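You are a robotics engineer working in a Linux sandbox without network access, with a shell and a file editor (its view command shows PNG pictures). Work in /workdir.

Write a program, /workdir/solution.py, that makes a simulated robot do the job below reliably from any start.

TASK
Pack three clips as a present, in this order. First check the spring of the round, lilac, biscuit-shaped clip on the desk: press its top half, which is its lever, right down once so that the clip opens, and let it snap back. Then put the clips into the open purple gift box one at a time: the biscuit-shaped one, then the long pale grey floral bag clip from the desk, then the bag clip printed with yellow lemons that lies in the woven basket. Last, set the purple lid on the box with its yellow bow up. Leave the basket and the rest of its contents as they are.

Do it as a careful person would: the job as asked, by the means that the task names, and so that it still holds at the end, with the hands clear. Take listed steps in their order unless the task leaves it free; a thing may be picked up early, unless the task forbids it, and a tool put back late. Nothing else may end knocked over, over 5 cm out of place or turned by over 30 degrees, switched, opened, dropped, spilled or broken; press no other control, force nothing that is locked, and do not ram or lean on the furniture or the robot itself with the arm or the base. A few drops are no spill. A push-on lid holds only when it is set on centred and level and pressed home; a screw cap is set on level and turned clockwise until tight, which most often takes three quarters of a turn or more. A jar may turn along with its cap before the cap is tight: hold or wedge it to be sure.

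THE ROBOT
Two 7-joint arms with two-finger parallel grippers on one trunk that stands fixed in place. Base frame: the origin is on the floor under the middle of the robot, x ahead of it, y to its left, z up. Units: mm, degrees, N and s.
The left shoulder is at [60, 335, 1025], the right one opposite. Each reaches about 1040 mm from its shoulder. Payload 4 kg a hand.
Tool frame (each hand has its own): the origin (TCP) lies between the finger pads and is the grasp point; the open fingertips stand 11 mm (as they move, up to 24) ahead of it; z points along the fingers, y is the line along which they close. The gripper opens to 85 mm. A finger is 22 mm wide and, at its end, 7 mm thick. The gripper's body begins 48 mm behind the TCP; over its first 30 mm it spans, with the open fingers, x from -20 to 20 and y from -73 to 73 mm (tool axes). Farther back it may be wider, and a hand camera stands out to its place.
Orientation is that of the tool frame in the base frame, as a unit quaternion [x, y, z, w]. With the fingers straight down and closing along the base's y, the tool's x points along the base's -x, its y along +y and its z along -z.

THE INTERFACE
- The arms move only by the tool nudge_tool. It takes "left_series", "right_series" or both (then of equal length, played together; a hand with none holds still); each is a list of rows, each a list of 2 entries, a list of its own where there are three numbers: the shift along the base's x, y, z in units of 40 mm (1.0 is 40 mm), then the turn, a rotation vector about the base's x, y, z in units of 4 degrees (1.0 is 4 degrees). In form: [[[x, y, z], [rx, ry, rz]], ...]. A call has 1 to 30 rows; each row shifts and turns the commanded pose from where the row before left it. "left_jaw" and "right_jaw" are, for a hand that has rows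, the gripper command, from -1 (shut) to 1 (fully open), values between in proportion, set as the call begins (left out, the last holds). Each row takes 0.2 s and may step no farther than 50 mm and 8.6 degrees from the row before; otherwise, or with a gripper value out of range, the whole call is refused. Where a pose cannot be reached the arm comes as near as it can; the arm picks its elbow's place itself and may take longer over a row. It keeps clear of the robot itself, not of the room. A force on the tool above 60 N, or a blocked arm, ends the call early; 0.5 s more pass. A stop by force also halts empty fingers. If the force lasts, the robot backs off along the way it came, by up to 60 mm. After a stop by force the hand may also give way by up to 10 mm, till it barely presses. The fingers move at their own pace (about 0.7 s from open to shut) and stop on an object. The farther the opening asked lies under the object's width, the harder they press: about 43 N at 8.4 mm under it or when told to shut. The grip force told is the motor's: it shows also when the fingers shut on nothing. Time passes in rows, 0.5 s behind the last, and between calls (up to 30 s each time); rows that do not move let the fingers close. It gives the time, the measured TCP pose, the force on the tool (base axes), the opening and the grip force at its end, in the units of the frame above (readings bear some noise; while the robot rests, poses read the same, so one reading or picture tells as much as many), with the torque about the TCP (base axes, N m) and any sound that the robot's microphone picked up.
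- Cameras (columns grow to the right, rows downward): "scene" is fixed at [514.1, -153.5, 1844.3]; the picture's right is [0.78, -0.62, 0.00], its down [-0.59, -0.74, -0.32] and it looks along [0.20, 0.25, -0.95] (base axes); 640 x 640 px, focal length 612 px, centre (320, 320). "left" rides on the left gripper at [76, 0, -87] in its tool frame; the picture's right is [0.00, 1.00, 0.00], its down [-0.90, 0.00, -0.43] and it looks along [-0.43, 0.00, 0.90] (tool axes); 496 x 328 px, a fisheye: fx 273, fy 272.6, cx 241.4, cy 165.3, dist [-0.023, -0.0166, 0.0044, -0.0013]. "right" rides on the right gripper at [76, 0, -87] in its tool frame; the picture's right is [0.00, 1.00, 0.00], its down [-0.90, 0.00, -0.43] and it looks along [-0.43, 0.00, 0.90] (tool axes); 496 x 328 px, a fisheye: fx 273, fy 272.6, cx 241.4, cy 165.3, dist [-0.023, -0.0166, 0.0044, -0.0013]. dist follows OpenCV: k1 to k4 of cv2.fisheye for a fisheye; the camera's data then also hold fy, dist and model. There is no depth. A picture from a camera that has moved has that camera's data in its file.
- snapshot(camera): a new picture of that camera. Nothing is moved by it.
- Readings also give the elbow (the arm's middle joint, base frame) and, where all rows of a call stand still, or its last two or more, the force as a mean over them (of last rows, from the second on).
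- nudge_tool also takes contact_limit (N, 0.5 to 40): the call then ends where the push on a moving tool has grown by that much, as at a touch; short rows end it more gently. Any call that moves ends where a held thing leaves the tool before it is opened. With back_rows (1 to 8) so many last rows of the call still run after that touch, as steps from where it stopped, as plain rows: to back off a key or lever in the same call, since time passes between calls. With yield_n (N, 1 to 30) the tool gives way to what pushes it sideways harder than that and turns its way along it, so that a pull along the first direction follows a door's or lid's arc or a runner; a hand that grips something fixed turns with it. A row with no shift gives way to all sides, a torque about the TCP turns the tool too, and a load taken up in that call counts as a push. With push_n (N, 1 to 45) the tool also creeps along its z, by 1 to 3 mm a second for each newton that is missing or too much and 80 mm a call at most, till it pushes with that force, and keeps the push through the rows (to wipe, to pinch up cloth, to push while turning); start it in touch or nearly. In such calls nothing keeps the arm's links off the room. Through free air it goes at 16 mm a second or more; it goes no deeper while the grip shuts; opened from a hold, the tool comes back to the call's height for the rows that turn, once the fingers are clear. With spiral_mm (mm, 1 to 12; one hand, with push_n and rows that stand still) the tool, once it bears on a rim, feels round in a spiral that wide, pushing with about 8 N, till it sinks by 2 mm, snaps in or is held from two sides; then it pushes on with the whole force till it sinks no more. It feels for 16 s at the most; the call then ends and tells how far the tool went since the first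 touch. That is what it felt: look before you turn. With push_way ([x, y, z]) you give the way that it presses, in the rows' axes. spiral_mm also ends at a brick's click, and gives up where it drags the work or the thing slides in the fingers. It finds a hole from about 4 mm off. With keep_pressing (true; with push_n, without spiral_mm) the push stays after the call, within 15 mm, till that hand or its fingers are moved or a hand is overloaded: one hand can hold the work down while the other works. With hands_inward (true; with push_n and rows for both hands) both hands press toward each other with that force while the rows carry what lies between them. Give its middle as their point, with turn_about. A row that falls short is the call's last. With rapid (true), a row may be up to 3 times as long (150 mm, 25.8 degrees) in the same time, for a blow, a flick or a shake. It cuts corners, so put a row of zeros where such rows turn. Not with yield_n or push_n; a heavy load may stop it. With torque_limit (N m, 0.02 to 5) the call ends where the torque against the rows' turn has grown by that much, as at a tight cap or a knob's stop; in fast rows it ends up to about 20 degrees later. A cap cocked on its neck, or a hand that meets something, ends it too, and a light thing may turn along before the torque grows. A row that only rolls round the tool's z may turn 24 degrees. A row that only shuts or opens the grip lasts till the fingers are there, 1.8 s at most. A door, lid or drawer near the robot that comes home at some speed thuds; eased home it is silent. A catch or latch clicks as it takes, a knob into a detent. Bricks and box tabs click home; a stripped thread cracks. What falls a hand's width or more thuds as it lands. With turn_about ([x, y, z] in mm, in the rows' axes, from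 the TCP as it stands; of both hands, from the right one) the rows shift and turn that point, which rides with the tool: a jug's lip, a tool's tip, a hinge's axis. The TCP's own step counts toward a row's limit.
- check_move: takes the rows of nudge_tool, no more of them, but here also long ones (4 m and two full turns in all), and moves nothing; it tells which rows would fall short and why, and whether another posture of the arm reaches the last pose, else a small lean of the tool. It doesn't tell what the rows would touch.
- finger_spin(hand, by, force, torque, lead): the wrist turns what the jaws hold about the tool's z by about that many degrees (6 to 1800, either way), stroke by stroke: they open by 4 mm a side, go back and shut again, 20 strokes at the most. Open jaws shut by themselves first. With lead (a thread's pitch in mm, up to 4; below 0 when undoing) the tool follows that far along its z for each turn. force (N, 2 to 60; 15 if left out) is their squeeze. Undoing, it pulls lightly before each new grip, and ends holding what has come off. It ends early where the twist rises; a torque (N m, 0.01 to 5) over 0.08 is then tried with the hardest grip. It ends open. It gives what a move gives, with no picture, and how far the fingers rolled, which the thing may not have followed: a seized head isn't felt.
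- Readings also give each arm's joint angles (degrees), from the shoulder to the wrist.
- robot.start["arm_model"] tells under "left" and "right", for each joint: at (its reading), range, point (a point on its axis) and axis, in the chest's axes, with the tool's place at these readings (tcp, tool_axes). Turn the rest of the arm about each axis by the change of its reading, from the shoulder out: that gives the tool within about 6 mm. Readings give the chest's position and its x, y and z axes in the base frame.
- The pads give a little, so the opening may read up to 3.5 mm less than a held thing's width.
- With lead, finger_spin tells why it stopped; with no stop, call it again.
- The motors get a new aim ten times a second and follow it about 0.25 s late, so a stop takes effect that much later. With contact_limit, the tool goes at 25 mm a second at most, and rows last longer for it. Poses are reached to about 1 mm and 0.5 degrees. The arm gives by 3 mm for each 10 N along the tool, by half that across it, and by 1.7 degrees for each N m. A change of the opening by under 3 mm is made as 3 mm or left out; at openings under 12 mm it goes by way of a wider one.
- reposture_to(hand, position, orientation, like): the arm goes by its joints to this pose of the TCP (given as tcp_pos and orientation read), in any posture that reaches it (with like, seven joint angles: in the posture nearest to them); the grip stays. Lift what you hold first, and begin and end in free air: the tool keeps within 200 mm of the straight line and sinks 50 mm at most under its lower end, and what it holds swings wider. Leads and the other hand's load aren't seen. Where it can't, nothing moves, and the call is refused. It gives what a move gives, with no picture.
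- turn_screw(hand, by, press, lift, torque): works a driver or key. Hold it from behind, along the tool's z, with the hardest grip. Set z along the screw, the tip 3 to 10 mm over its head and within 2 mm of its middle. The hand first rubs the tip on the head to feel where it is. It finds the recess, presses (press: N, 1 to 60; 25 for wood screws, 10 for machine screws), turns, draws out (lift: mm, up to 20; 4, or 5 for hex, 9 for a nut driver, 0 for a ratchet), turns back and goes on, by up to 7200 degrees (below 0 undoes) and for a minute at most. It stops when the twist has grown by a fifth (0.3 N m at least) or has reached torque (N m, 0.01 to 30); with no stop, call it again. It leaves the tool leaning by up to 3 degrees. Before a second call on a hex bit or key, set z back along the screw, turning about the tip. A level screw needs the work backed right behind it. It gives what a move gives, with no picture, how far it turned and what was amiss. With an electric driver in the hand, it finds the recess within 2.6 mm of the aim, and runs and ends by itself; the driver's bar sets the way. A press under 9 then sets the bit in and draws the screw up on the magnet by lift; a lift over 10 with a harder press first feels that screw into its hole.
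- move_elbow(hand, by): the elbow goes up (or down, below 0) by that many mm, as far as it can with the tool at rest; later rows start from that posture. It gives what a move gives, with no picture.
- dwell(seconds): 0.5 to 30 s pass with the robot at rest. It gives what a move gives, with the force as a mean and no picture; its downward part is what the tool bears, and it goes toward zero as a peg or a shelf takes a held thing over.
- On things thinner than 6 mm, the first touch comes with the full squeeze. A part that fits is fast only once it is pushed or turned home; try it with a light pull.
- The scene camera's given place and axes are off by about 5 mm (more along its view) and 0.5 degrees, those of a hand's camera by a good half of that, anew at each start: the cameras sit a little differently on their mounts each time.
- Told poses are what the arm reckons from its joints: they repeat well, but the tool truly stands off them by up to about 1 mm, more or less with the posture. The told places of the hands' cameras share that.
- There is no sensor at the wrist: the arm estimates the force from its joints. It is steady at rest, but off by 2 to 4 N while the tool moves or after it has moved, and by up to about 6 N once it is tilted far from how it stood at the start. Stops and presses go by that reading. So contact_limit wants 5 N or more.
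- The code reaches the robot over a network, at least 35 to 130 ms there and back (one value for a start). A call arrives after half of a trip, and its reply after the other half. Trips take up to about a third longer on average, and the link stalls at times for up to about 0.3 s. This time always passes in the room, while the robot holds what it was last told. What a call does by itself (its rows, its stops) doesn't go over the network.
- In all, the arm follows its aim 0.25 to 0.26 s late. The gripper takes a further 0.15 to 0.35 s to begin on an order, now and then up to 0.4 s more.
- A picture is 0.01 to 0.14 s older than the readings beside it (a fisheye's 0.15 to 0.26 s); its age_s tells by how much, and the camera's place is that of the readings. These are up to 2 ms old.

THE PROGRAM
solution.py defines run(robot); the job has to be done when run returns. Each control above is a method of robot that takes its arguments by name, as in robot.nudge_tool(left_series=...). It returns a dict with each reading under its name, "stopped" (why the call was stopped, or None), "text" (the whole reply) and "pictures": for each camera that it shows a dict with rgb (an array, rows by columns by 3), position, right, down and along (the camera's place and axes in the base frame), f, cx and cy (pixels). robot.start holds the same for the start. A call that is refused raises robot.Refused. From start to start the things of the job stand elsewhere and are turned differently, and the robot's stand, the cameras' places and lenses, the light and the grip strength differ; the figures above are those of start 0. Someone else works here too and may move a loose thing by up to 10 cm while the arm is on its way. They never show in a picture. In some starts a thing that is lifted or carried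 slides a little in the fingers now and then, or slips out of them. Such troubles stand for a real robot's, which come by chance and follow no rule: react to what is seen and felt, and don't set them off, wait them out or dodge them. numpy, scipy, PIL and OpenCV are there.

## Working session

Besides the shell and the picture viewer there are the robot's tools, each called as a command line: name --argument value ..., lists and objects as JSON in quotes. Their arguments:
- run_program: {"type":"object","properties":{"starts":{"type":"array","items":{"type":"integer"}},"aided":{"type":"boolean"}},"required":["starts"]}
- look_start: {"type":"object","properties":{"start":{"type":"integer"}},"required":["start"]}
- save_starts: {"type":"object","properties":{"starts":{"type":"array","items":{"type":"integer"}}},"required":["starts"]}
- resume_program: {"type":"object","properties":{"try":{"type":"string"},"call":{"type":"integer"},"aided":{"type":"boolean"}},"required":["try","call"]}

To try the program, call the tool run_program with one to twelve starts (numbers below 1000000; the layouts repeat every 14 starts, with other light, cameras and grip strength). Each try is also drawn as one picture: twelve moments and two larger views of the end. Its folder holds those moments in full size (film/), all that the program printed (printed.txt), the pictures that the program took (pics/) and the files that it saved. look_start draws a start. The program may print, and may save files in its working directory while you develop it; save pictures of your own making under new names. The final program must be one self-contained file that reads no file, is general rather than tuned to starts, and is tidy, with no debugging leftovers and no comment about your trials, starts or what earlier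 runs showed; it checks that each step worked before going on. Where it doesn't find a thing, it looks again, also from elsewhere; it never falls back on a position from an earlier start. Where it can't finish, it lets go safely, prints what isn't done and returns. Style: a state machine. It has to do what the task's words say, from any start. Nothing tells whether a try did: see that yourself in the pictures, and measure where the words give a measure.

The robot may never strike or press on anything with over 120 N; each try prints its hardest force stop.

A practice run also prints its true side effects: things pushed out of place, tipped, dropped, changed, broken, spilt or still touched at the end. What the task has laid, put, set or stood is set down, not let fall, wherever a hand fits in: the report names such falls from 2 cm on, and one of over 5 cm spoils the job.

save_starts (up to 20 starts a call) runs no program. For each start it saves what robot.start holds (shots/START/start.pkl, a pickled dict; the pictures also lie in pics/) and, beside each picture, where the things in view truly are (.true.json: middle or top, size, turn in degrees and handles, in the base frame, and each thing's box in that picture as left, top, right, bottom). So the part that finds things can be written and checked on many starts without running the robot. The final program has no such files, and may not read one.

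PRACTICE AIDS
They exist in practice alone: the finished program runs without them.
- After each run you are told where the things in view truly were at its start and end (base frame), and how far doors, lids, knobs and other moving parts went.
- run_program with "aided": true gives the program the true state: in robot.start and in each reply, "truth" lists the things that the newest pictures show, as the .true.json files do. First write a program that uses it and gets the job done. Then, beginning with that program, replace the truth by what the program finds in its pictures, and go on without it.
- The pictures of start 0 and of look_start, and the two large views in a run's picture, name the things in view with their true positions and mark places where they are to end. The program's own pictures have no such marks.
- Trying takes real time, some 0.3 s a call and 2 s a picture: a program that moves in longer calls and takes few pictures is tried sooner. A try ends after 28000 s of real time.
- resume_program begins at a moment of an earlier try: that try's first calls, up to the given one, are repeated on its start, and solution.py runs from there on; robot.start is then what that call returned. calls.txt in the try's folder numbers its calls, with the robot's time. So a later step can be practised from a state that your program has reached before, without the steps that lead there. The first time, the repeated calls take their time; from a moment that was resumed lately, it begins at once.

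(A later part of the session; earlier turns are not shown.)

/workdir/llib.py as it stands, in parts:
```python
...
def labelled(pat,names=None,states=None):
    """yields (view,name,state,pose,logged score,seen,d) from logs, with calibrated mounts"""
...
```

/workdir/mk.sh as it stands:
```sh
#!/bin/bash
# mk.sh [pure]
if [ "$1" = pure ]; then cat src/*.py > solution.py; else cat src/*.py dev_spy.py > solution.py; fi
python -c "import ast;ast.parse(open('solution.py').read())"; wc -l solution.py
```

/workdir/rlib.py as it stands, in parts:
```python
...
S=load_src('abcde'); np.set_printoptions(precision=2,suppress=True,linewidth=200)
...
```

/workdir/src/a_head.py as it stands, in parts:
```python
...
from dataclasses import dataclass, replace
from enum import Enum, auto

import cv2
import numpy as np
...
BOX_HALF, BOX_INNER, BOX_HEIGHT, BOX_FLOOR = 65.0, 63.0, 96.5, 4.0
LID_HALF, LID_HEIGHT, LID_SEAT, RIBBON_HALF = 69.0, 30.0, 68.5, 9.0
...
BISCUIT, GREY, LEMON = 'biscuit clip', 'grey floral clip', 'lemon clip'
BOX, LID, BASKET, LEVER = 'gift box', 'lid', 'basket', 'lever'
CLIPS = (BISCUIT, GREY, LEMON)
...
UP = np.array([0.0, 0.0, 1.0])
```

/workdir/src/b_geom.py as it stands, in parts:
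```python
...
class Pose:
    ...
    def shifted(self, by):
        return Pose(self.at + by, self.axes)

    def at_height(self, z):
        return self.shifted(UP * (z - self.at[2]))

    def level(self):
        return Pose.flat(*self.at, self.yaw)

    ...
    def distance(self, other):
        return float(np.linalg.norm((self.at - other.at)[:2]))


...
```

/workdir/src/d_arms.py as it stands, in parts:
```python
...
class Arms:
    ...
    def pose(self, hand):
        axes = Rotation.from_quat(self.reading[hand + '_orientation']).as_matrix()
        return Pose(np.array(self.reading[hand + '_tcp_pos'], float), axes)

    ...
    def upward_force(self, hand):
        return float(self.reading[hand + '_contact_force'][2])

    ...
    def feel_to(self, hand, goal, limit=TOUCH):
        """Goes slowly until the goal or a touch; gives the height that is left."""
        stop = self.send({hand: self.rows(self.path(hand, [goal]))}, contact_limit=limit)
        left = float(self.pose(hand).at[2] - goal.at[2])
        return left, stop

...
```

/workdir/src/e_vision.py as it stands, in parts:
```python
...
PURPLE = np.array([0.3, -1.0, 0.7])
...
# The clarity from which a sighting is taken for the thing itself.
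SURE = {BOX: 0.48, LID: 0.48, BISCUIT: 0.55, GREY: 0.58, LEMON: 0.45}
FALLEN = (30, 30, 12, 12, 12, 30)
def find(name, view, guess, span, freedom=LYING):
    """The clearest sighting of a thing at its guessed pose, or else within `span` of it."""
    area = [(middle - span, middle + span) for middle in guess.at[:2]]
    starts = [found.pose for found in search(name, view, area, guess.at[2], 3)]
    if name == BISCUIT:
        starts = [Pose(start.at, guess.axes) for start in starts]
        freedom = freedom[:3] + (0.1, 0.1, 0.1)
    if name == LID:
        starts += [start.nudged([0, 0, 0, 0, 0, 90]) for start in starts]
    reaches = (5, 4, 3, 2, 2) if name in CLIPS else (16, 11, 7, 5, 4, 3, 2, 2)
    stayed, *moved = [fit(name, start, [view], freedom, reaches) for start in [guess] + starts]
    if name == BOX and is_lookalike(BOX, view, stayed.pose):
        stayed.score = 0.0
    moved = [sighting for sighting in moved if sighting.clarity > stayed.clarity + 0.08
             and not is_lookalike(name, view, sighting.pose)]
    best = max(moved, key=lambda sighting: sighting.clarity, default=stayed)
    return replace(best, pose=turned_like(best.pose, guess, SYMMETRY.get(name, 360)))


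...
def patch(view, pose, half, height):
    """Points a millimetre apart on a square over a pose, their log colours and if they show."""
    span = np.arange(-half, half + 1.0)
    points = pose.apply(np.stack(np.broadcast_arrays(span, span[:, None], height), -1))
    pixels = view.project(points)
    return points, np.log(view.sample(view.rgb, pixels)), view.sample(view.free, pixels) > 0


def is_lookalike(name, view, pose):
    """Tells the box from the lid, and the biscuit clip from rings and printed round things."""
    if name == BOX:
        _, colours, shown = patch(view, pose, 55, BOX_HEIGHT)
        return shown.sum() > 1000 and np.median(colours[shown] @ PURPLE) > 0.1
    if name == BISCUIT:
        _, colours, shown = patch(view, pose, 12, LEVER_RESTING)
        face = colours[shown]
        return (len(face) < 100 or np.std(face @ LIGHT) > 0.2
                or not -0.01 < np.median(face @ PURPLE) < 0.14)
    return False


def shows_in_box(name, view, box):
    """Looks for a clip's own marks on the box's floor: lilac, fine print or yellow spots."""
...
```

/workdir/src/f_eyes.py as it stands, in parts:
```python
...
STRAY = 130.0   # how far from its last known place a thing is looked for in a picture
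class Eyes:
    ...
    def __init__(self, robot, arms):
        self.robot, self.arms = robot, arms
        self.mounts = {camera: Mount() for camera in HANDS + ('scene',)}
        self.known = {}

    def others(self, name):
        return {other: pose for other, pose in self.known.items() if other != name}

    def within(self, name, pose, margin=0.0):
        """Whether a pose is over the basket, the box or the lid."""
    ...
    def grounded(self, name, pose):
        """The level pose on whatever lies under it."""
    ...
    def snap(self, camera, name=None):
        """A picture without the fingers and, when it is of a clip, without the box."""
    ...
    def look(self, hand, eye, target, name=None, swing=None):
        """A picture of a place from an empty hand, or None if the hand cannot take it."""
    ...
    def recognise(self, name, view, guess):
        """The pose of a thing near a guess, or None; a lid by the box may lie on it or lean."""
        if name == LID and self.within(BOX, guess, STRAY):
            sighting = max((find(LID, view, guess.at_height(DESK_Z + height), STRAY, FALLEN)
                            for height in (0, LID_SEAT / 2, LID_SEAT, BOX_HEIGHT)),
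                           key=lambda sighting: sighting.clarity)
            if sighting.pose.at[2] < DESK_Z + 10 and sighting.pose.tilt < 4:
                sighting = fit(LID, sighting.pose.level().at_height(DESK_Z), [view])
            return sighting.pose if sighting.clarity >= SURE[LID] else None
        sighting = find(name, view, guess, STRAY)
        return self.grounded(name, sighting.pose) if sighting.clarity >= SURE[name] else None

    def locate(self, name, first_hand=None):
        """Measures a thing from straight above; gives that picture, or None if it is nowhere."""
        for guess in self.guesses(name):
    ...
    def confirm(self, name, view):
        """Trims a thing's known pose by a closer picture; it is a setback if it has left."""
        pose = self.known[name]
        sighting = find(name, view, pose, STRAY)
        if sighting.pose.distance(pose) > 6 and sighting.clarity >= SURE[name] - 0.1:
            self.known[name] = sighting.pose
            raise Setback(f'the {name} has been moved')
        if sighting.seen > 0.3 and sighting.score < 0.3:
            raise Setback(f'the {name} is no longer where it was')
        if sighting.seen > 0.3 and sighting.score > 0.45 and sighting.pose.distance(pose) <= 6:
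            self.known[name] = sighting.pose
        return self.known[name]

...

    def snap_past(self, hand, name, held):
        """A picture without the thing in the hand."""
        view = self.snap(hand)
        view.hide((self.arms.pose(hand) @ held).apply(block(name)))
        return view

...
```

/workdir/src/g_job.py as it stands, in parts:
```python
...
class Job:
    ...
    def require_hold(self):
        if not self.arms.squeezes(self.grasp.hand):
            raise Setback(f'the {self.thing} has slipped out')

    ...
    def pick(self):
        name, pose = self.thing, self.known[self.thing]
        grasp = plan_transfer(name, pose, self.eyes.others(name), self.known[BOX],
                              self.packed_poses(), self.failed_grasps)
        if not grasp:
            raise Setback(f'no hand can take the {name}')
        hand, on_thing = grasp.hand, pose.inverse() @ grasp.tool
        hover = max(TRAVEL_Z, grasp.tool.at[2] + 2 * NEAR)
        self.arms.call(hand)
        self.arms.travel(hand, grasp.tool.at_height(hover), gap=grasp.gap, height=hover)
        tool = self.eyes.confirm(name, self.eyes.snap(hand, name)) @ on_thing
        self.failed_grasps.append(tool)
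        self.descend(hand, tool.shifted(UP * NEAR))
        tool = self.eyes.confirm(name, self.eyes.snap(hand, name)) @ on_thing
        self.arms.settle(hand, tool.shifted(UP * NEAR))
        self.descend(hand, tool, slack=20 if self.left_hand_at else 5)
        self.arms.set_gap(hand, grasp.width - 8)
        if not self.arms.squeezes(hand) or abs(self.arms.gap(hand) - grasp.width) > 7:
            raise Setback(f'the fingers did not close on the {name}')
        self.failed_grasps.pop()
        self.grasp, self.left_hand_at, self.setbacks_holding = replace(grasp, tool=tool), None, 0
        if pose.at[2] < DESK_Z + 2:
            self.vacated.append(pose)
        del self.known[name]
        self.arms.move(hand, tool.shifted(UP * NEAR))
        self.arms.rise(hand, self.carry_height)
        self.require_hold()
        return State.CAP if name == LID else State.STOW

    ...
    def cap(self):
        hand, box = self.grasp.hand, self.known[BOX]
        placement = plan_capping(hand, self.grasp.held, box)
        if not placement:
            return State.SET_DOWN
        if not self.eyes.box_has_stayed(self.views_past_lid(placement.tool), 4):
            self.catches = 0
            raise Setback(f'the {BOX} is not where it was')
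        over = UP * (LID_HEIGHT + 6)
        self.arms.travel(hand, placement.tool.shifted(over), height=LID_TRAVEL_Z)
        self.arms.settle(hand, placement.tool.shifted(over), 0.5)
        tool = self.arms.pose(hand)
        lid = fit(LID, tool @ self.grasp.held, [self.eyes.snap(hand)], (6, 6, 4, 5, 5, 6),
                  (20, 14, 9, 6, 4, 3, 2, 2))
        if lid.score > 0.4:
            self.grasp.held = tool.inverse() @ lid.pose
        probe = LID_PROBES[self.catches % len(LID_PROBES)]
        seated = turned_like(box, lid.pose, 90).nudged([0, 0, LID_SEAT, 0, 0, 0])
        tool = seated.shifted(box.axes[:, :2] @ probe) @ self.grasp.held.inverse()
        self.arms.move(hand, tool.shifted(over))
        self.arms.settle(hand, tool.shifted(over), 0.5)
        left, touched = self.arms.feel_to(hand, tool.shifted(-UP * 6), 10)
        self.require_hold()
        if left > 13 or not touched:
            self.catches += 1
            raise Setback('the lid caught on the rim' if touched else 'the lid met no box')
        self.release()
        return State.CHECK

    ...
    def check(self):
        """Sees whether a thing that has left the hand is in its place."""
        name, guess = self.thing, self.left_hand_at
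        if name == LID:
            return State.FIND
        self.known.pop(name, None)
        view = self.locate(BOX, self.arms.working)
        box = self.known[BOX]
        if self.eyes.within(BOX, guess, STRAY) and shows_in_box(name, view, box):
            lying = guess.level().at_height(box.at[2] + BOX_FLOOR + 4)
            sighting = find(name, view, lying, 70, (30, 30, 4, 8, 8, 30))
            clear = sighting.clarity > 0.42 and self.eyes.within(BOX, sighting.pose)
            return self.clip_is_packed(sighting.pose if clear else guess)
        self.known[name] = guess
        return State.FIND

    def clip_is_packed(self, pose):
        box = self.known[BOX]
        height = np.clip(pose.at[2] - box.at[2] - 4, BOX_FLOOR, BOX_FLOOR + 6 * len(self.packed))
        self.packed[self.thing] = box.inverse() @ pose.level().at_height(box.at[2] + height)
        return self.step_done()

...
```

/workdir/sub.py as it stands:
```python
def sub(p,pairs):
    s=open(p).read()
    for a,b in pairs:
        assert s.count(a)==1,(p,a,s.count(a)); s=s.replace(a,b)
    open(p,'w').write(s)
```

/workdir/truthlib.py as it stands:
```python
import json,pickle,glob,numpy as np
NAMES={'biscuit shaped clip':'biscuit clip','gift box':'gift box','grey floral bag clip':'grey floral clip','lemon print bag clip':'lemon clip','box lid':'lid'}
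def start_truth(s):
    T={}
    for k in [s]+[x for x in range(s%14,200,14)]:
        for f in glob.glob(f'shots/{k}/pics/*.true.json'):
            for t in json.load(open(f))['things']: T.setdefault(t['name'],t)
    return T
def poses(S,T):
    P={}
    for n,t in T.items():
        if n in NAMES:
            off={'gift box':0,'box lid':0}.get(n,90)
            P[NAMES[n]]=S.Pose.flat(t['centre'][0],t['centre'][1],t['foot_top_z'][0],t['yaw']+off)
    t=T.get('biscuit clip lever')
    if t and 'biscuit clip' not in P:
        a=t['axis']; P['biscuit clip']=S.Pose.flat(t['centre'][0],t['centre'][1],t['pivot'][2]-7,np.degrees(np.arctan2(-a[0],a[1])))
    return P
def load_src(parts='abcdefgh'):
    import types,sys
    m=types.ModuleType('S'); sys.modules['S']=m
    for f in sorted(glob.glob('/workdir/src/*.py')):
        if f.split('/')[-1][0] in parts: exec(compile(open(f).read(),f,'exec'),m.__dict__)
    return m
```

View /workdir/tmp/rp.png

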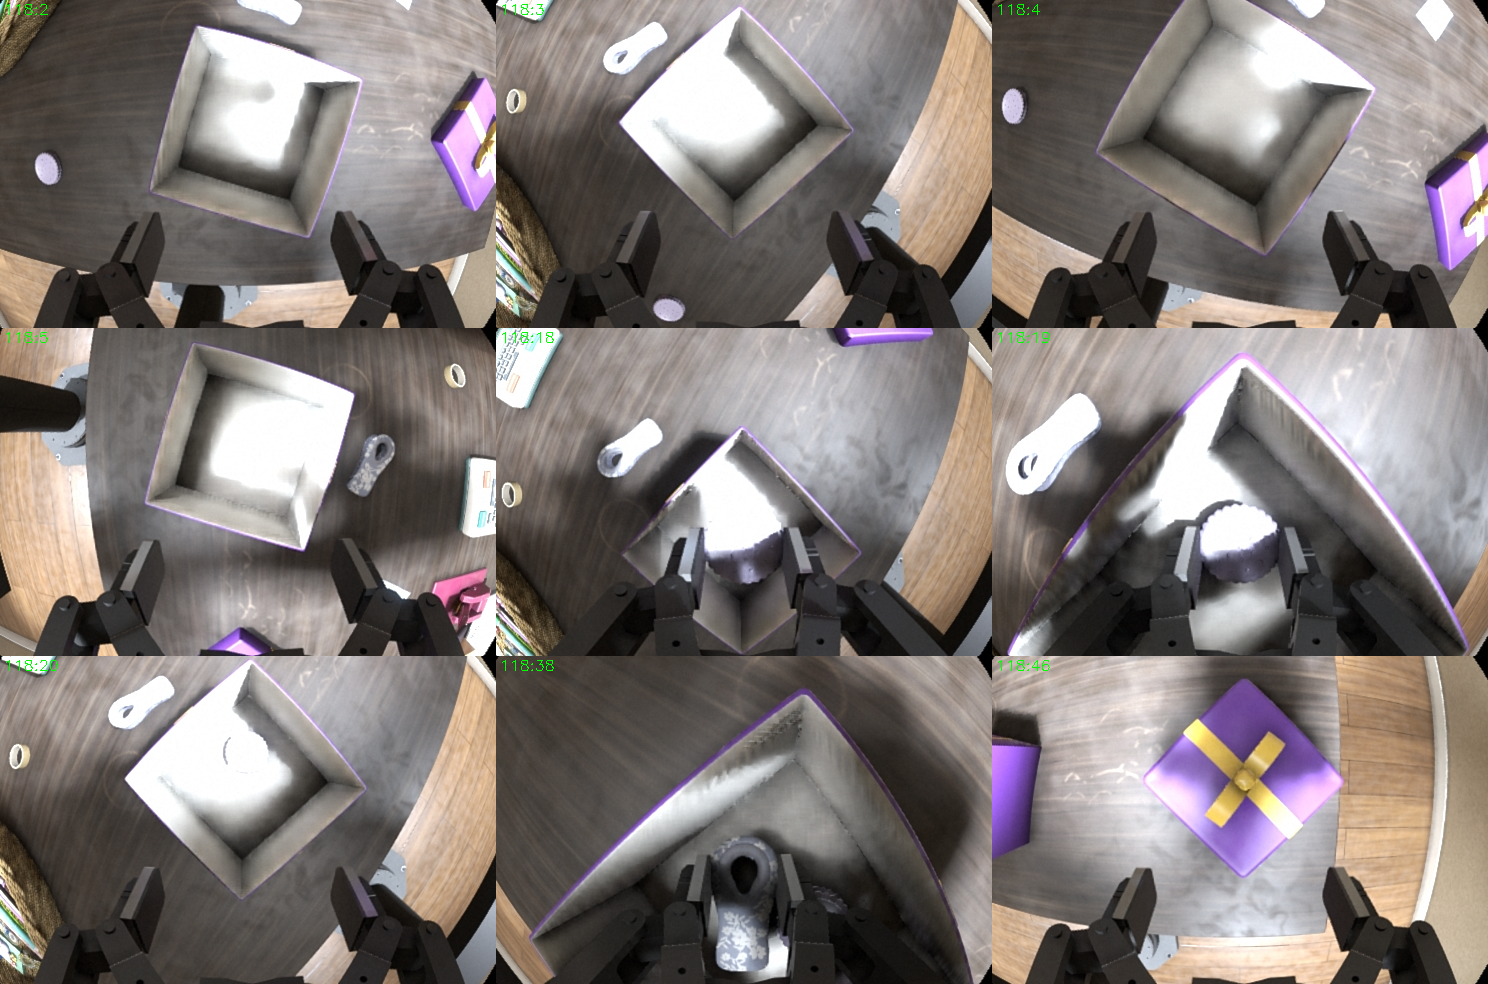

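```bash
cd /workdir && python - <<'EOF'
from sub import sub
sub('src/e_vision.py',[
("SURE = {BOX: 0.48, LID: 0.48,","SURE = {BOX: 0.48, LID: 0.55,"),
("    if name == BOX and is_lookalike(BOX, view, stayed.pose):","    if name not in CLIPS and is_lookalike(name, view, stayed.pose):"),
('''    """Tells the box from the lid, and the biscuit clip from rings and printed round things."""
''','''    """Tells box and lid apart, and the biscuit clip from rings and printed round things."""
    if name == LID:
        _, colours, shown = patch(view, pose, 55, LID_HEIGHT)
        return shown.sum() > 1000 and np.percentile(colours[shown] @ PURPLE, 80) < 0.06
'''),
])
sub('src/f_eyes.py',[
("""        self.known = {}

""","""        self.known = {}
        self.doubted = {}       # where each thing last failed to show in a close picture

"""),
("""        sighting = find(name, view, guess, STRAY)
        return self.grounded(name, sighting.pose) if sighting.clarity >= SURE[name] else None
""","""        sighting = find(name, view, guess, STRAY)
        in_clutter = name != LEMON and self.within(BASKET, sighting.pose)
        sure = sighting.clarity >= SURE[name] + 0.12 * in_clutter
        return self.grounded(name, sighting.pose) if sure else None
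"""),
("""        if sighting.seen > 0.3 and sighting.score < 0.3:
            raise Setback""","""        doubted_before = name in self.doubted and self.doubted[name].distance(pose) < 3
        if sighting.seen > 0.3 and sighting.score < 0.3 and not doubted_before:
            self.doubted[name] = pose
            raise Setback"""),
('''    def snap_past(self''','''    def looks_into_box(self):
        """Closer pictures of the box's floor, for which light and shade fall differently."""
        box = self.known[BOX]
        for swing in (0, -70, 70):
            view = self.look(self.arms.working, box.at + UP * (BOX_HEIGHT + 135), box.at, swing=swing)
            if view:
                yield view

    def snap_past(self'''),
])
sub('src/g_job.py',[
("""        tool = self.eyes.confirm(name, self.eyes.snap(hand, name)) @ on_thing
        self.failed_grasps.append(tool)
""","""        self.failed_grasps.append(grasp.tool)
        tool = self.eyes.confirm(name, self.eyes.snap(hand, name)) @ on_thing
"""),
("        if lid.score > 0.4:","        if lid.score > 0.5:"),
("""        left, touched = self.arms.feel_to(hand, tool.shifted(-UP * 6), 10)
        self.require_hold()
        if left > 13 or not touched:
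""","""        rest = self.arms.upward_force(hand)
        left, stop = self.arms.feel_to(hand, tool.shifted(-UP * 9), 10)
        self.require_hold()
        touched = stop or self.arms.upward_force(hand) - rest > 6
        if left > 16 or not touched:
"""),
("""        view = self.locate(BOX, self.arms.working)
        box = self.known[BOX]
        if self.eyes.within(BOX, guess, STRAY) and shows_in_box(name, view, box):
            lying = guess.level().at_height(box.at[2] + BOX_FLOOR + 4)
            sighting = find(name, view, lying, 70, (30, 30, 4, 8, 8, 30))
            clear = sighting.clarity > 0.42 and self.eyes.within(BOX, sighting.pose)
            return self.clip_is_packed(sighting.pose if clear else guess)
""","""        views = [self.locate(BOX, self.arms.working)]
        box = self.known[BOX]
        if self.eyes.within(BOX, guess) and guess.at[2] < box.at[2] + BOX_HEIGHT / 2:
            views = chain(views, self.eyes.looks_into_box())
        for view in views:
            if self.eyes.within(BOX, guess, STRAY) and shows_in_box(name, view, box):
                lying = guess.level().at_height(box.at[2] + BOX_FLOOR + 4)
                sighting = find(name, view, lying, 70, (30, 30, 4, 8, 8, 30))
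                clear = sighting.clarity > 0.42 and self.eyes.within(BOX, sighting.pose)
                return self.clip_is_packed(sighting.pose if clear else guess)
"""),
])
sub('src/a_head.py',[("from enum import Enum, auto\n","from enum import Enum, auto\nfrom itertools import chain\n")])
EOF
cat > t_l4.py <<'EOF'
from llib import *
import sys
L=S.LID
D=list(labelled('010,013',[L,S.BOX],['FIND','CHECK']))
def rec(v,g): return max((S.find(L,v,g.at_height(760+h),130,S.FALLEN) for h in (0,S.LID_SEAT/2,S.LID_SEAT,S.BOX_HEIGHT)),key=lambda s:s.clarity)
R=[]
if sys.argv[1]=='0':
    for v,n,st,p,sc,se,d in [d for d in D if d[1]==S.BOX][::2]:
        s=rec(v,p); R.append((round(float(s.clarity),2),v.id,round(s.pose.distance(p)),round(s.pose.at[2]),round(s.pose.tilt)))
    R.sort(reverse=True); print('false',len(R),R[:16])
else:
    for v,n,st,p,sc,se,d in D:
        if n==L and p.at[2]>790:
            s=rec(v,p); R.append((round(float(s.clarity),2),v.id,round(s.pose.distance(p),1),round(s.pose.at[2],1),round(s.pose.tilt,1),round(p.at[2],1)))
    R.sort(); print('true',R)
EOF
(python t_l4.py 1 > tmp/h.txt 2>&1 &) ; timeout 560 python t_l4.py 0; sleep 2; cat tmp/h.txt
```

```text
false 46 [(0.61, '116:35', 228, 771, 3), (0.52, '111:38', 134, 839, 18), (0.51, '115:34', 136, 863, 17), (0.5, '119:42', 161, 764, 5), (0.47, '112:37', 147, 829, 45), (0.44, '119:18', 165, 760, 3), (0.44, '111:26', 122, 865, 16), (0.44, '105:30', 164, 761, 1), (0.42, '119:32', 108, 865, 32), (0.42, '116:22', 168, 824, 10), (0.36, '117:32', 172, 819, 12), (0.33, '115:26', 154, 780, 11), (0.33, '109:38', 163, 826, 7), (0.33, '108:40', 117, 887, 15), (0.32, '109:30', 139, 847, 27), (0.32, '108:19', 133, 862, 5)]
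true [(0.21, '121:46', 150.0, np.float64(869.1), 4.0, np.float64(853.6)), (0.92, '118:53', 0.8, np.float64(833.7), 0.7, np.float64(832.2)), (0.93, '107:47', 0.1, np.float64(831.4), 1.1, np.float64(832.0)), (0.93, '120:43', 0.1, np.float64(831.5), 0.9, np.float64(832.1)), (0.94, '113:40', 1.0, np.float64(832.3), 0.2, np.float64(835.8)), (0.94, '121:60', 0.1, np.float64(831.9), 0.9, np.float64(832.1)), (0.95, '106:40', 0.1, np.float64(832.2), 0.4, np.float64(832.8)), (0.95, '109:49', 0.1, np.float64(833.5), 0.3, np.float64(834.7)), (0.95, '110:40', 0.1, np.float64(831.8), 0.7, np.float64(831.8)), (0.95, '119:50', 0.0, np.float64(832.0), 0.4, np.float64(832.3)), (0.95, '123:44', 0.1, np.float64(832.4), 0.4, np.float64(832.7)), (0.96, '105:38', 0.2, np.float64(832.4), 0.5, np.float64(833.9)), (0.96, '108:46', 0.3, np.float64(833.2), 0.6, np.float64(834.1)), (0.96, '111:46', 0.2, np.float64(832.1), 1.1, np.float64(833.4)), (0.96, '115:40', 0.1, np.float64(831.7), 0.5, np.float64(833.3)), (0.96, '116:43', 0.1, np.float64(832.1), 0.5, np.float64(832.6)), (0.96, '117:40', 0.1, np.float64(831.7), 0.7, np.float64(831.7)), (0.97, '104:50', 0.4, np.float64(832.1), 0.6, np.float64(832.0)), (0.97, '105:31', 40.7, np.float64(762.5), 0.4, np.float64(855.4)), (0.97, '112:57', 0.1, np.float64(832.0), 0.4, np.float64(832.8)), (0.97, '114:44', 0.0, np.float64(831.5), 0.3, np.float64(833.1)), (0.97, '122:45', 0.2, np.float64(833.0), 0.6, np.float64(832.7))]
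```

```bash
cd /workdir && cat t_all.py && (python t_all.py 0 > tmp/h.txt 2>&1 &) ; timeout 570 python t_all.py 1 | tail -20; sleep 5; tail -20 tmp/h.txt
```

```text
from rlib import *
import sys,types
from truthlib import load_src
import rlib
S=rlib.S=load_src('abcdef')
def sc():
    for s in range(100,116): yield s,rlib.replay_views(s,rlib.mounts(),1)[1]
    for s in shots():
        if not 100<=s<116: yield s,rlib.shot_views(s,rlib.mounts())['scene']
k=int(sys.argv[1]); n=0; bad=[]
for i,(s,v) in enumerate(sc()):
    if i%2!=k: continue
    T=truth(s); E=S.Eyes(None,None); n+=1
    for name in (S.BASKET,S.LID,S.BOX)+S.CLIPS:
        C=E.candidates(name,v)
        if C: E.known[name]=C[0]
        t=T.get(name) if name!=S.BASKET else (T[S.LEMON].shifted([125,-48,-9]) if S.LEMON in T else None)
        if t is None: continue
        r=[j for j,c in enumerate(C) if c.distance(t)<45]
        if r[:1]!=[0]: bad.append((v.id,name,r[:1],C[0].at[:2].round() if C else None,t.at[:2]))
print(n,*bad,sep='\n')
30
30
```

```bash
cd /workdir && cat tmp/h.txt; ./mk.sh
```

```text
30
1645 solution.py
```

run_program --starts '[124,125,126,127,128,129,130,131,132,133,134,135]'

```text
start 124: the program ran to its end; ended at 246 s after 140 calls; force stops 0; side effects: none; picture: runs/014_start124/film.png
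truly, at the start (base frame, mm): biscuit clip lever middle [733.0, -19.0, 770.0], turned to -0.0 degrees (shut 0.0, open 16.0); gift box middle [600.0, -64.0, 808.0], turned -123.0 degrees; grey floral bag clip middle [785.0, -194.0, 765.0], turned 64.0 degrees; box lid middle [766.0, -425.0, 786.0], turned 160.0 degrees
truly, at the end (base frame, mm): biscuit clip lever middle [621.0, -62.0, 774.0], turned to -0.0 degrees (shut 0.0, open 16.0); gift box middle [600.0, -64.0, 808.0], turned -123.0 degrees; box lid middle [601.0, -64.0, 857.0], turned -123.0 degrees
truly, parts that move: biscuit clip lever turns from 0 (shut) to 16 (open) degrees: -0 at the start, -0 to 16 on the way, -0 at the end; grey floral bag clip lever turns from 0 (shut) to 20 (open) degrees: -0 at the start, -0 to -0 on the way, -0 at the end; lemon print bag clip lever turns from 0 (shut) to 20 (open) degrees: -0 at the start, -0 to -0 on the way, -0 at the end; label maker power key slides from 0 (shut) to 2 (open) mm: -0 at the start, -0 to -0 on the way, -0 at the end; label maker print key slides from 0 (shut) to 2 (open) mm: -0 at the start, -0 to -0 on the way, -0 at the end; label maker space key slides from 0 (shut) to 2 (open) mm: -0 at the start, -0 to -0 on the way, -0 at the end; label maker delete key slides from 0 (shut) to 2 (open) mm: -0 at the start, -0 to -0 on the way, -0 at the end; label maker letter X key slides from 0 (shut) to 2 (open) mm: -0 at the start, -0 to -0 on the way, -0 at the end
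 steps done: 5

start 125: the program ran to its end; ended at 303 s after 174 calls; force stops 0; side effects: none; picture: runs/014_start125/film.png
truly, at the start (base frame, mm): biscuit clip lever middle [480.0, 102.0, 770.0], turned to -0.0 degrees (shut 0.0, open 16.0); biscuit shaped clip middle [480.0, 103.0, 764.0], turned 166.0 degrees; gift box middle [504.0, -31.0, 808.0], turned -65.0 degrees; grey floral bag clip middle [735.0, -217.0, 765.0], turned 38.0 degrees; lemon print bag clip middle [780.0, 233.0, 775.0], turned -69.0 degrees; box lid middle [500.0, -275.0, 786.0], turned 39.0 degrees; grey floral bag clip lever middle [736.0, -219.0, 772.0], turned to -0.0 degrees (shut 0.0, open 20.0)
truly, at the end (base frame, mm): biscuit clip lever middle [495.0, -59.0, 774.0], turned to -0.0 degrees (shut 0.0, open 16.0); gift box middle [504.0, -32.0, 808.0], turned -65.0 degrees; lemon print bag clip middle [480.0, -29.0, 783.0], turned -102.0 degrees; box lid middle [504.0, -32.0, 857.0], turned 24.0 degrees; floral pocket mirror middle [741.0, 355.0, 765.0], turned -130.0 degrees
truly, parts that move: biscuit clip lever turns from 0 (shut) to 16 (open) degrees: -0 at the start, -0 to 16 on the way, -0 at the end; grey floral bag clip lever turns from 0 (shut) to 20 (open) degrees: -0 at the start, -0 to -0 on the way, -0 at the end; lemon print bag clip lever turns from 0 (shut) to 20 (open) degrees: -0 at the start, -0 to 0.1 on the way, -0 at the end; correction tape supply reel turns from 0 (shut) to 360 (open) degrees: -0 at the start, -0 to -0 on the way, 0 at the end; label maker power key slides from 0 (shut) to 2 (open) mm: -0 at the start, -0 to -0 on the way, -0 at the end; embosser lever turns from -22 (shut) to 2 (open) degrees: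 -22 at the start, -22 to -22 on the way, -22 at the end; label maker print key slides from 0 (shut) to 2 (open) mm: -0 at the start, -0 to -0 on the way, -0 at the end; label maker space key slides from 0 (shut) to 2 (open) mm: -0 at the start, -0 to -0 on the way, -0 at the end
Setback in PICK: the grey floral clip has been moved
Setback in STOW: the right hand was stopped: stopped in row 6 (right hand): the held thing left the tool; the commanded pose is now the measured one
Setback in PICK: the left hand was stopped: stopped in row 2 (left hand): the held thing left the tool; the commanded pose is now the measured one steps done: 5

start 126: the program ran to its end; ended at 246 s after 133 calls; force stops 0; side effects: none; picture: runs/014_start126/film.png
truly, at the start (base frame, mm): biscuit clip lever middle [608.0, 132.0, 770.0], turned to -0.0 degrees (shut 0.0, open 16.0); biscuit shaped clip middle [609.0, 132.0, 764.0], turned 114.0 degrees; gift box middle [681.0, -85.0, 808.0], turned 3.0 degrees; grey floral bag clip middle [889.0, -149.0, 765.0], turned 102.0 degrees; lemon print bag clip middle [880.0, 333.0, 775.0], turned -69.0 degrees; box lid middle [667.0, -306.0, 786.0], turned -77.0 degrees
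truly, at the end (base frame, mm): biscuit clip lever middle [701.0, -101.0, 774.0], turned to -0.0 degrees (shut 0.0, open 16.0); gift box middle [681.0, -85.0, 808.0], turned 3.0 degrees; lemon print bag clip middle [687.0, -97.0, 786.0], turned 152.0 degrees; box lid middle [681.0, -85.0, 857.0], turned -177.0 degrees
truly, parts that move: biscuit clip lever turns from 0 (shut) to 16 (open) degrees: -0 at the start, -0 to 16 on the way, -0 at the end; grey floral bag clip lever turns from 0 (shut) to 20 (open) degrees: -0 at the start, -0 to -0 on the way, -0 at the end; label maker power key slides from 0 (shut) to 2 (open) mm: -0 at the start, -0 to -0 on the way, -0 at the end; label maker print key slides from 0 (shut) to 2 (open) mm: -0 at the start, -0 to -0 on the way, -0 at the end; top right drawer cabinet drawer slides from 0 (shut) to 315 (open) mm: 0 at the start, 0 to 0 on the way, 0 at the end; label maker space key slides from 0 (shut) to 2 (open) mm: -0 at the start, -0 to -0 on the way, -0 at the end; label maker delete key slides from 0 (shut) to 2 (open) mm: -0 at the start, -0 to -0 on the way, -0 at the end; embosser lever turns from -22 (shut) to 2 (open) degrees: -22 at the start, -22 to -22 on the way, -22 at the end
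 steps done: 5

start 127: the program ran to its end; ended at 234 s after 129 calls; force stops 0; side effects: none; picture: runs/014_start127/film.png
truly, at the start (base frame, mm): biscuit clip lever middle [618.0, 125.0, 770.0], turned to -0.0 degrees (shut 0.0, open 16.0); biscuit shaped clip middle [617.0, 125.0, 764.0], turned -51.0 degrees; gift box middle [495.0, 35.0, 808.0], turned -7.0 degrees; grey floral bag clip middle [776.0, -86.0, 765.0], turned -163.0 degrees; lemon print bag clip middle [780.0, 333.0, 775.0], turned -69.0 degrees; box lid middle [571.0, -292.0, 786.0], turned -166.0 degrees
truly, at the end (base frame, mm): biscuit clip lever middle [478.0, 59.0, 774.0], turned to -0.0 degrees (shut 0.0, open 16.0); gift box middle [495.0, 35.0, 808.0], turned -7.0 degrees; grey floral bag clip middle [475.0, 14.0, 769.0], turned 120.0 degrees; lemon print bag clip middle [504.0, 23.0, 777.0], turned 121.0 degrees; box lid middle [495.0, 34.0, 857.0], turned 172.0 degrees; floral pocket mirror middle [741.0, 455.0, 765.0], turned -130.0 degrees
truly, parts that move: biscuit clip lever turns from 0 (shut) to 16 (open) degrees: -0 at the start, -0 to 16 on the way, -0 at the end; grey floral bag clip lever turns from 0 (shut) to 20 (open) degrees: -0 at the start, -0 to -0 on the way, -0 at the end; lemon print bag clip lever turns from 0 (shut) to 20 (open) degrees: -0 at the start, -0 to -0 on the way, -0 at the end; label maker power key slides from 0 (shut) to 2 (open) mm: -0 at the start, -0 to -0 on the way, -0 at the end; label maker print key slides from 0 (shut) to 2 (open) mm: -0 at the start, -0 to -0 on the way, -0 at the end; label maker space key slides from 0 (shut) to 2 (open) mm: -0 at the start, -0 to -0 on the way, -0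 at the end; label maker delete key slides from 0 (shut) to 2 (open) mm: -0 at the start, -0 to -0 on the way, -0 at the end; label maker letter N key slides from 0 (shut) to 2 (open) mm: -0 at the start, -0 to -0 on the way, -0 at the end
 steps done: 5

start 128: the program ran to its end; ended at 224 s after 127 calls; force stops 0; side effects: none; picture: runs/014_start128/film.png
truly, at the start (base frame, mm): biscuit clip lever middle [714.0, 95.0, 770.0], turned to -0.0 degrees (shut 0.0, open 16.0); gift box middle [668.0, -56.0, 808.0], turned 39.0 degrees; lemon print bag clip middle [880.0, 333.0, 775.0], turned -69.0 degrees; box lid middle [787.0, -449.0, 786.0], turned -14.0 degrees
truly, at the end (base frame, mm): biscuit clip lever middle [596.0, -19.0, 774.0], turned to -0.0 degrees (shut 0.0, open 16.0); gift box middle [599.0, 3.0, 808.0], turned 40.0 degrees; grey floral bag clip middle [601.0, 39.0, 777.0], turned -8.0 degrees; lemon print bag clip middle [598.0, -31.0, 781.0], turned -91.0 degrees; box lid middle [599.0, 3.0, 857.0], turned 40.0 degrees
truly, parts that move: biscuit clip lever turns from 0 (shut) to 16 (open) degrees: -0 at the start, -0 to 16 on the way, -0 at the end; grey floral bag clip lever turns from 0 (shut) to 20 (open) degrees: -0 at the start, -0 to -0 on the way, -0 at the end; lemon print bag clip lever turns from 0 (shut) to 20 (open) degrees: -0 at the start, -0 to -0 on the way, -0 at the end; label maker power key slides from 0 (shut) to 2 (open) mm: -0 at the start, -0 to -0 on the way, -0 at the end; label maker print key slides from 0 (shut) to 2 (open) mm: -0 at the start, -0 to -0 on the way, -0 at the end; label maker space key slides from 0 (shut) to 2 (open) mm: -0 at the start, -0 to -0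 on the way, -0 at the end; label maker letter Z key slides from 0 (shut) to 2 (open) mm: -0 at the start, -0 to -0 on the way, -0 at the end; label maker letter X key slides from 0 (shut) to 2 (open) mm: -0 at the start, -0 to -0 on the way, -0 at the end
 steps done: 5

start 129: the program ran to its end; ended at 277 s after 158 calls; force stops 0; side effects: none; picture: runs/014_start129/film.png
truly, at the start (base frame, mm): biscuit clip lever middle [487.0, 104.0, 770.0], turned to -0.0 degrees (shut 0.0, open 16.0); biscuit shaped clip middle [487.0, 103.0, 764.0], turned 28.0 degrees; gift box middle [574.0, -87.0, 808.0], turned 5.0 degrees; grey floral bag clip middle [742.0, -177.0, 765.0], turned -124.0 degrees; lemon print bag clip middle [780.0, 233.0, 775.0], turned -69.0 degrees; box lid middle [487.0, -324.0, 786.0], turned -30.0 degrees
truly, at the end (base frame, mm): biscuit clip lever middle [587.0, -69.0, 774.0], turned to -0.0 degrees (shut 0.0, open 16.0); gift box middle [573.0, -86.0, 808.0], turned 6.0 degrees; box lid middle [573.0, -86.0, 857.0], turned 5.0 degrees; floral pocket mirror middle [741.0, 355.0, 765.0], turned -130.0 degrees; grey floral bag clip lever middle [567.0, -101.0, 776.0], turned to -0.0 degrees (shut 0.0, open 20.0)
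truly, parts that move: biscuit clip lever turns from 0 (shut) to 16 (open) degrees: -0 at the start, -0 to 16 on the way, -0 at the end; grey floral bag clip lever turns from 0 (shut) to 20 (open) degrees: -0 at the start, -0 to -0 on the way, -0 at the end; lemon print bag clip lever turns from 0 (shut) to 20 (open) degrees: -0 at the start, -0 to -0 on the way, -0 at the end; label maker power key slides from 0 (shut) to 2 (open) mm: -0 at the start, -0 to -0 on the way, -0 at the end; correction tape supply reel turns from 0 (shut) to 360 (open) degrees: -0 at the start, -0 to -0 on the way, -0 at the end; label maker print key slides from 0 (shut) to 2 (open) mm: -0 at the start, -0 to -0 on the way, -0 at the end; label maker space key slides from 0 (shut) to 2 (open) mm: -0 at the start, -0 to -0 on the way, -0 at the end; label maker delete key slides from 0 (shut) to 2 (open) mm: -0 at the start, -0 to -0 on the way, -0 at the end
Setback in PICK: the right hand was stopped: stopped in row 4 (right hand): the held thing left the tool; the commanded pose is now the measured one
Setback in CAP: the right hand was stopped: stopped in row 4 (right hand): the held thing left the tool; the commanded pose is now the measured one steps done: 5

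start 130: the program ran to its end; ended at 282 s after 145 calls; force stops 0; side effects: none; picture: runs/014_start130/film.png
truly, at the start (base frame, mm): biscuit clip lever middle [641.0, 159.0, 770.0], turned to -0.0 degrees (shut 0.0, open 16.0); biscuit shaped clip middle [640.0, 159.0, 764.0], turned -45.0 degrees; gift box middle [597.0, -5.0, 808.0], turned 138.0 degrees; grey floral bag clip middle [763.0, -39.0, 765.0], turned 111.0 degrees; lemon print bag clip middle [830.0, 283.0, 775.0], turned -69.0 degrees; box lid middle [670.0, -245.0, 786.0], turned -143.0 degrees
truly, at the end (base frame, mm): biscuit clip lever middle [598.0, -32.0, 774.0], turned to -0.0 degrees (shut 0.0, open 16.0); gift box middle [597.0, -5.0, 808.0], turned 138.0 degrees; lemon print bag clip middle [630.0, 2.0, 783.0], turned 106.0 degrees; box lid middle [597.0, -5.0, 857.0], turned -133.0 degrees
truly, parts that move: biscuit clip lever turns from 0 (shut) to 16 (open) degrees: -0 at the start, -0 to 16 on the way, -0 at the end; grey floral bag clip lever turns from 0 (shut) to 20 (open) degrees: -0 at the start, -0 to -0 on the way, -0 at the end; lemon print bag clip lever turns from 0 (shut) to 20 (open) degrees: -0 at the start, -0 to -0 on the way, -0 at the end; correction tape supply reel turns from 0 (shut) to 360 (open) degrees: -0 at the start, -0 to -0 on the way, 0 at the end; label maker power key slides from 0 (shut) to 2 (open) mm: -0 at the start, -0 to -0 on the way, -0 at the end; correction tape takeup reel turns from 0 (shut) to 360 (open) degrees: -0 at the start, -0 to -0 on the way, 0 at the end; label maker print key slides from 0 (shut) to 2 (open) mm: -0 at the start, -0 to -0 on the way, -0 at the end; label maker delete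 key slides from 0 (shut) to 2 (open) mm: -0 at the start, -0 to -0 on the way, -0 at the end
Setback in PRESS: the biscuit clip has been moved steps done: 5

start 131: the program ran to its end; ended at 241 s after 133 calls; force stops 0; side effects: none; picture: runs/014_start131/film.png
truly, at the start (base frame, mm): biscuit clip lever middle [683.0, 171.0, 770.0], turned to -0.0 degrees (shut 0.0, open 16.0); biscuit shaped clip middle [682.0, 172.0, 764.0], turned -137.0 degrees; gift box middle [602.0, -22.0, 808.0], turned -84.0 degrees; grey floral bag clip middle [738.0, -80.0, 765.0], turned -62.0 degrees; box lid middle [770.0, -263.0, 786.0], turned 170.0 degrees
truly, at the end (base frame, mm): biscuit clip lever middle [587.0, -40.0, 774.0], turned to -0.0 degrees (shut 0.0, open 16.0); gift box middle [603.0, -22.0, 808.0], turned -84.0 degrees; lemon print bag clip middle [593.0, -32.0, 781.0], turned -133.0 degrees; box lid middle [603.0, -23.0, 857.0], turned -175.0 degrees
truly, parts that move: biscuit clip lever turns from 0 (shut) to 16 (open) degrees: -0 at the start, -0 to 16 on the way, -0 at the end; grey floral bag clip lever turns from 0 (shut) to 20 (open) degrees: -0 at the start, -0 to -0 on the way, -0 at the end; lemon print bag clip lever turns from 0 (shut) to 20 (open) degrees: -0 at the start, -0 to -0 on the way, -0 at the end; label maker power key slides from 0 (shut) to 2 (open) mm: -0 at the start, -0 to -0 on the way, -0 at the end; correction tape supply reel turns from 0 (shut) to 360 (open) degrees: -0 at the start, -0 to -0 on the way, -0 at the end; label maker space key slides from 0 (shut) to 2 (open) mm: -0 at the start, -0 to -0 on the way, -0 at the end; label maker print key slides from 0 (shut) to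 2 (open) mm: -0 at the start, -0 to -0 on the way, -0 at the end; label maker letter Z key slides from 0 (shut) to 2 (open) mm: -0 at the start, -0 to -0 on the way, -0 at the end
 steps done: 5

start 132: the program ran to its end; ended at 239 s after 137 calls; force stops 0; side effects: none; picture: runs/014_start132/film.png
truly, at the start (base frame, mm): biscuit clip lever middle [665.0, 96.0, 770.0], turned to -0.0 degrees (shut 0.0, open 16.0); gift box middle [707.0, -166.0, 808.0], turned -107.0 degrees; lemon print bag clip middle [880.0, 283.0, 775.0], turned -69.0 degrees; box lid middle [699.0, -495.0, 786.0], turned 134.0 degrees
truly, at the end (base frame, mm): biscuit clip lever middle [721.0, -188.0, 774.0], turned to -0.0 degrees (shut 0.0, open 16.0); gift box middle [707.0, -166.0, 808.0], turned -107.0 degrees; box lid middle [708.0, -167.0, 857.0], turned 163.0 degrees
truly, parts that move: biscuit clip lever turns from 0 (shut) to 16 (open) degrees: -0 at the start, -0 to 16 on the way, -0 at the end; grey floral bag clip lever turns from 0 (shut) to 20 (open) degrees: -0 at the start, -0 to -0 on the way, -0 at the end; label maker power key slides from 0 (shut) to 2 (open) mm: -0 at the start, -0 to -0 on the way, -0 at the end; label maker print key slides from 0 (shut) to 2 (open) mm: -0 at the start, -0 to -0 on the way, -0 at the end; label maker space key slides from 0 (shut) to 2 (open) mm: -0 at the start, -0 to -0 on the way, -0 at the end; top right drawer cabinet drawer slides from 0 (shut) to 315 (open) mm: 0 at the start, 0 to 0 on the way, 0 at the end; label maker letter Z key slides from 0 (shut) to 2 (open) mm: -0 at the start, -0 to -0 on the way, -0 at the end; label maker delete key slides from 0 (shut) to 2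 (open) mm: -0 at the start, -0 to -0 on the way, -0 at the end
 steps done: 5

start 133: the program ran to its end; ended at 265 s after 142 calls; force stops 0; side effects: none; picture: runs/014_start133/film.png
truly, at the start (base frame, mm): biscuit clip lever middle [487.0, 140.0, 770.0], turned to -0.0 degrees (shut 0.0, open 16.0); biscuit shaped clip middle [487.0, 139.0, 764.0], turned 13.0 degrees; gift box middle [534.0, -63.0, 808.0], turned 80.0 degrees; grey floral bag clip middle [684.0, -137.0, 765.0], turned -103.0 degrees; lemon print bag clip middle [780.0, 333.0, 775.0], turned -69.0 degrees; box lid middle [500.0, -260.0, 786.0], turned 117.0 degrees
truly, at the end (base frame, mm): biscuit clip lever middle [554.0, -47.0, 774.0], turned to -0.0 degrees (shut 0.0, open 16.0); gift box middle [534.0, -63.0, 808.0], turned 80.0 degrees; grey floral bag clip middle [531.0, -89.0, 769.0], turned -151.0 degrees; box lid middle [535.0, -62.0, 857.0], turned -10.0 degrees; floral pocket mirror middle [741.0, 455.0, 765.0], turned -130.0 degrees; grey floral bag clip lever middle [530.0, -86.0, 776.0], turned to -0.0 degrees (shut 0.0, open 20.0)
truly, parts that move: biscuit clip lever turns from 0 (shut) to 16 (open) degrees: -0 at the start, -0 to 16 on the way, -0 at the end; grey floral bag clip lever turns from 0 (shut) to 20 (open) degrees: -0 at the start, -0 to -0 on the way, -0 at the end; top right drawer cabinet drawer slides from 0 (shut) to 315 (open) mm: 0 at the start, 0 to 0 on the way, 0 at the end; label maker power key slides from 0 (shut) to 2 (open) mm: -0 at the start, -0 to -0 on the way, -0 at the end; label maker print key slides from 0 (shut) to 2 (open) mm: -0 at the start, -0 to -0 on the way, -0 at the end; label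 maker space key slides from 0 (shut) to 2 (open) mm: -0 at the start, -0 to -0 on the way, -0 at the end; label maker delete key slides from 0 (shut) to 2 (open) mm: -0 at the start, -0 to -0 on the way, -0 at the end; lemon print bag clip lever turns from 0 (shut) to 20 (open) degrees: -0 at the start, -0 to -0 on the way, -0 at the end
Setback in PICK: the right hand was stopped: stopped in row 2 (right hand): the held thing left the tool; the commanded pose is now the measured one steps done: 5

start 134: the program ran to its end; ended at 248 s after 133 calls; force stops 0; side effects: none; picture: runs/014_start134/film.png
truly, at the start (base frame, mm): biscuit clip lever middle [557.0, 115.0, 770.0], turned to -0.0 degrees (shut 0.0, open 16.0); gift box middle [541.0, -23.0, 808.0], turned 166.0 degrees; grey floral bag clip middle [804.0, -186.0, 765.0], turned -142.0 degrees; lemon print bag clip middle [830.0, 283.0, 775.0], turned -69.0 degrees; box lid middle [731.0, -527.0, 786.0], turned 102.0 degrees
truly, at the end (base frame, mm): biscuit clip lever middle [561.0, -10.0, 774.0], turned to -0.0 degrees (shut 0.0, open 16.0); gift box middle [541.0, -23.0, 808.0], turned 166.0 degrees; grey floral bag clip middle [507.0, -43.0, 769.0], turned 122.0 degrees; lemon print bag clip middle [528.0, -21.0, 777.0], turned -172.0 degrees; box lid middle [541.0, -23.0, 857.0], turned -14.0 degrees
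truly, parts that move: biscuit clip lever turns from 0 (shut) to 16 (open) degrees: -0 at the start, -0 to 16 on the way, -0 at the end; grey floral bag clip lever turns from 0 (shut) to 20 (open) degrees: -0 at the start, -0 to -0 on the way, -0 at the end; lemon print bag clip lever turns from 0 (shut) to 20 (open) degrees: -0 at the start, -0 to -0 on the way, -0 at the end; correction tape supply reel turns from 0 (shut) to 360 (open) degrees: -0 at the start, -0 to -0 on the way, -0 at the end; label maker power key slides from 0 (shut) to 2 (open) mm: -0 at the start, -0 to -0 on the way, -0 at the end; label maker print key slides from 0 (shut) to 2 (open) mm: -0 at the start, -0 to -0 on the way, -0 at the end; label maker space key slides from 0 (shut) to 2 (open) mm: -0 at the start, -0 to -0 on the way, -0 at the end; label maker delete key slides from 0 (shut) to 2 (open) mm: -0 at the start, -0 to -0 on the way, -0 at the end
 steps done: 5

start 135: the program ran to its end; ended at 332 s after 185 calls; force stops 0; side effects: none; picture: runs/014_start135/film.png
truly, at the start (base frame, mm): biscuit clip lever middle [569.0, 25.0, 770.0], turned to -0.0 degrees (shut 0.0, open 16.0); biscuit shaped clip middle [569.0, 26.0, 764.0], turned 139.0 degrees; gift box middle [546.0, -128.0, 808.0], turned -16.0 degrees; grey floral bag clip middle [830.0, -219.0, 765.0], turned 71.0 degrees; lemon print bag clip middle [830.0, 233.0, 775.0], turned -69.0 degrees; box lid middle [731.0, -503.0, 786.0], turned -142.0 degrees
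truly, at the end (base frame, mm): biscuit clip lever middle [560.0, -118.0, 774.0], turned to -0.0 degrees (shut 0.0, open 16.0); gift box middle [540.0, -128.0, 808.0], turned -16.0 degrees; grey floral bag clip middle [518.0, -122.0, 772.0], turned -146.0 degrees; box lid middle [540.0, -128.0, 857.0], turned 163.0 degrees; grey floral bag clip lever middle [518.0, -123.0, 765.0], turned to -0.0 degrees (shut 0.0, open 20.0); lemon print bag clip lever middle [555.0, -111.0, 789.0], turned to -0.0 degrees (shut 0.0, open 20.0)
truly, parts that move: biscuit clip lever turns from 0 (shut) to 16 (open) degrees: -0 at the start, -0 to 16 on the way, -0 at the end; grey floral bag clip lever turns from 0 (shut) to 20 (open) degrees: -0 at the start, -0 to -0 on the way, -0 at the end; lemon print bag clip lever turns from 0 (shut) to 20 (open) degrees: -0 at the start, -0 to -0 on the way, -0 at the end; label maker power key slides from 0 (shut) to 2 (open) mm: -0 at the start, -0 to -0 on the way, -0 at the end; label maker print key slides from 0 (shut) to 2 (open) mm: -0 at the start, -0 to -0 on the way, -0 at the end; label maker space key slides from 0 (shut) to 2 (open) mm: -0 at the start, -0 to -0 on the way, -0 at the end; label maker delete key slides from 0 (shut) to 2 (open) mm: -0 at the start, -0 to -0 on the way, -0 at the end; embosser lever turns from -22 (shut) to 2 (open) degrees: -22 at the start, -22 to -22 on the way, -22 at the end
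Setback in PICK: the right hand was stopped: stopped in row 2 (right hand): the held thing left the tool; the commanded pose is now the measured one
Setback in PICK: the right hand was stopped: stopped in row 4 (right hand): the held thing left the tool; the commanded pose is now the measured one
Setback in CAP: the lid caught on the rim
Setback in CAP: the gift box is not where it was steps done: 5
```

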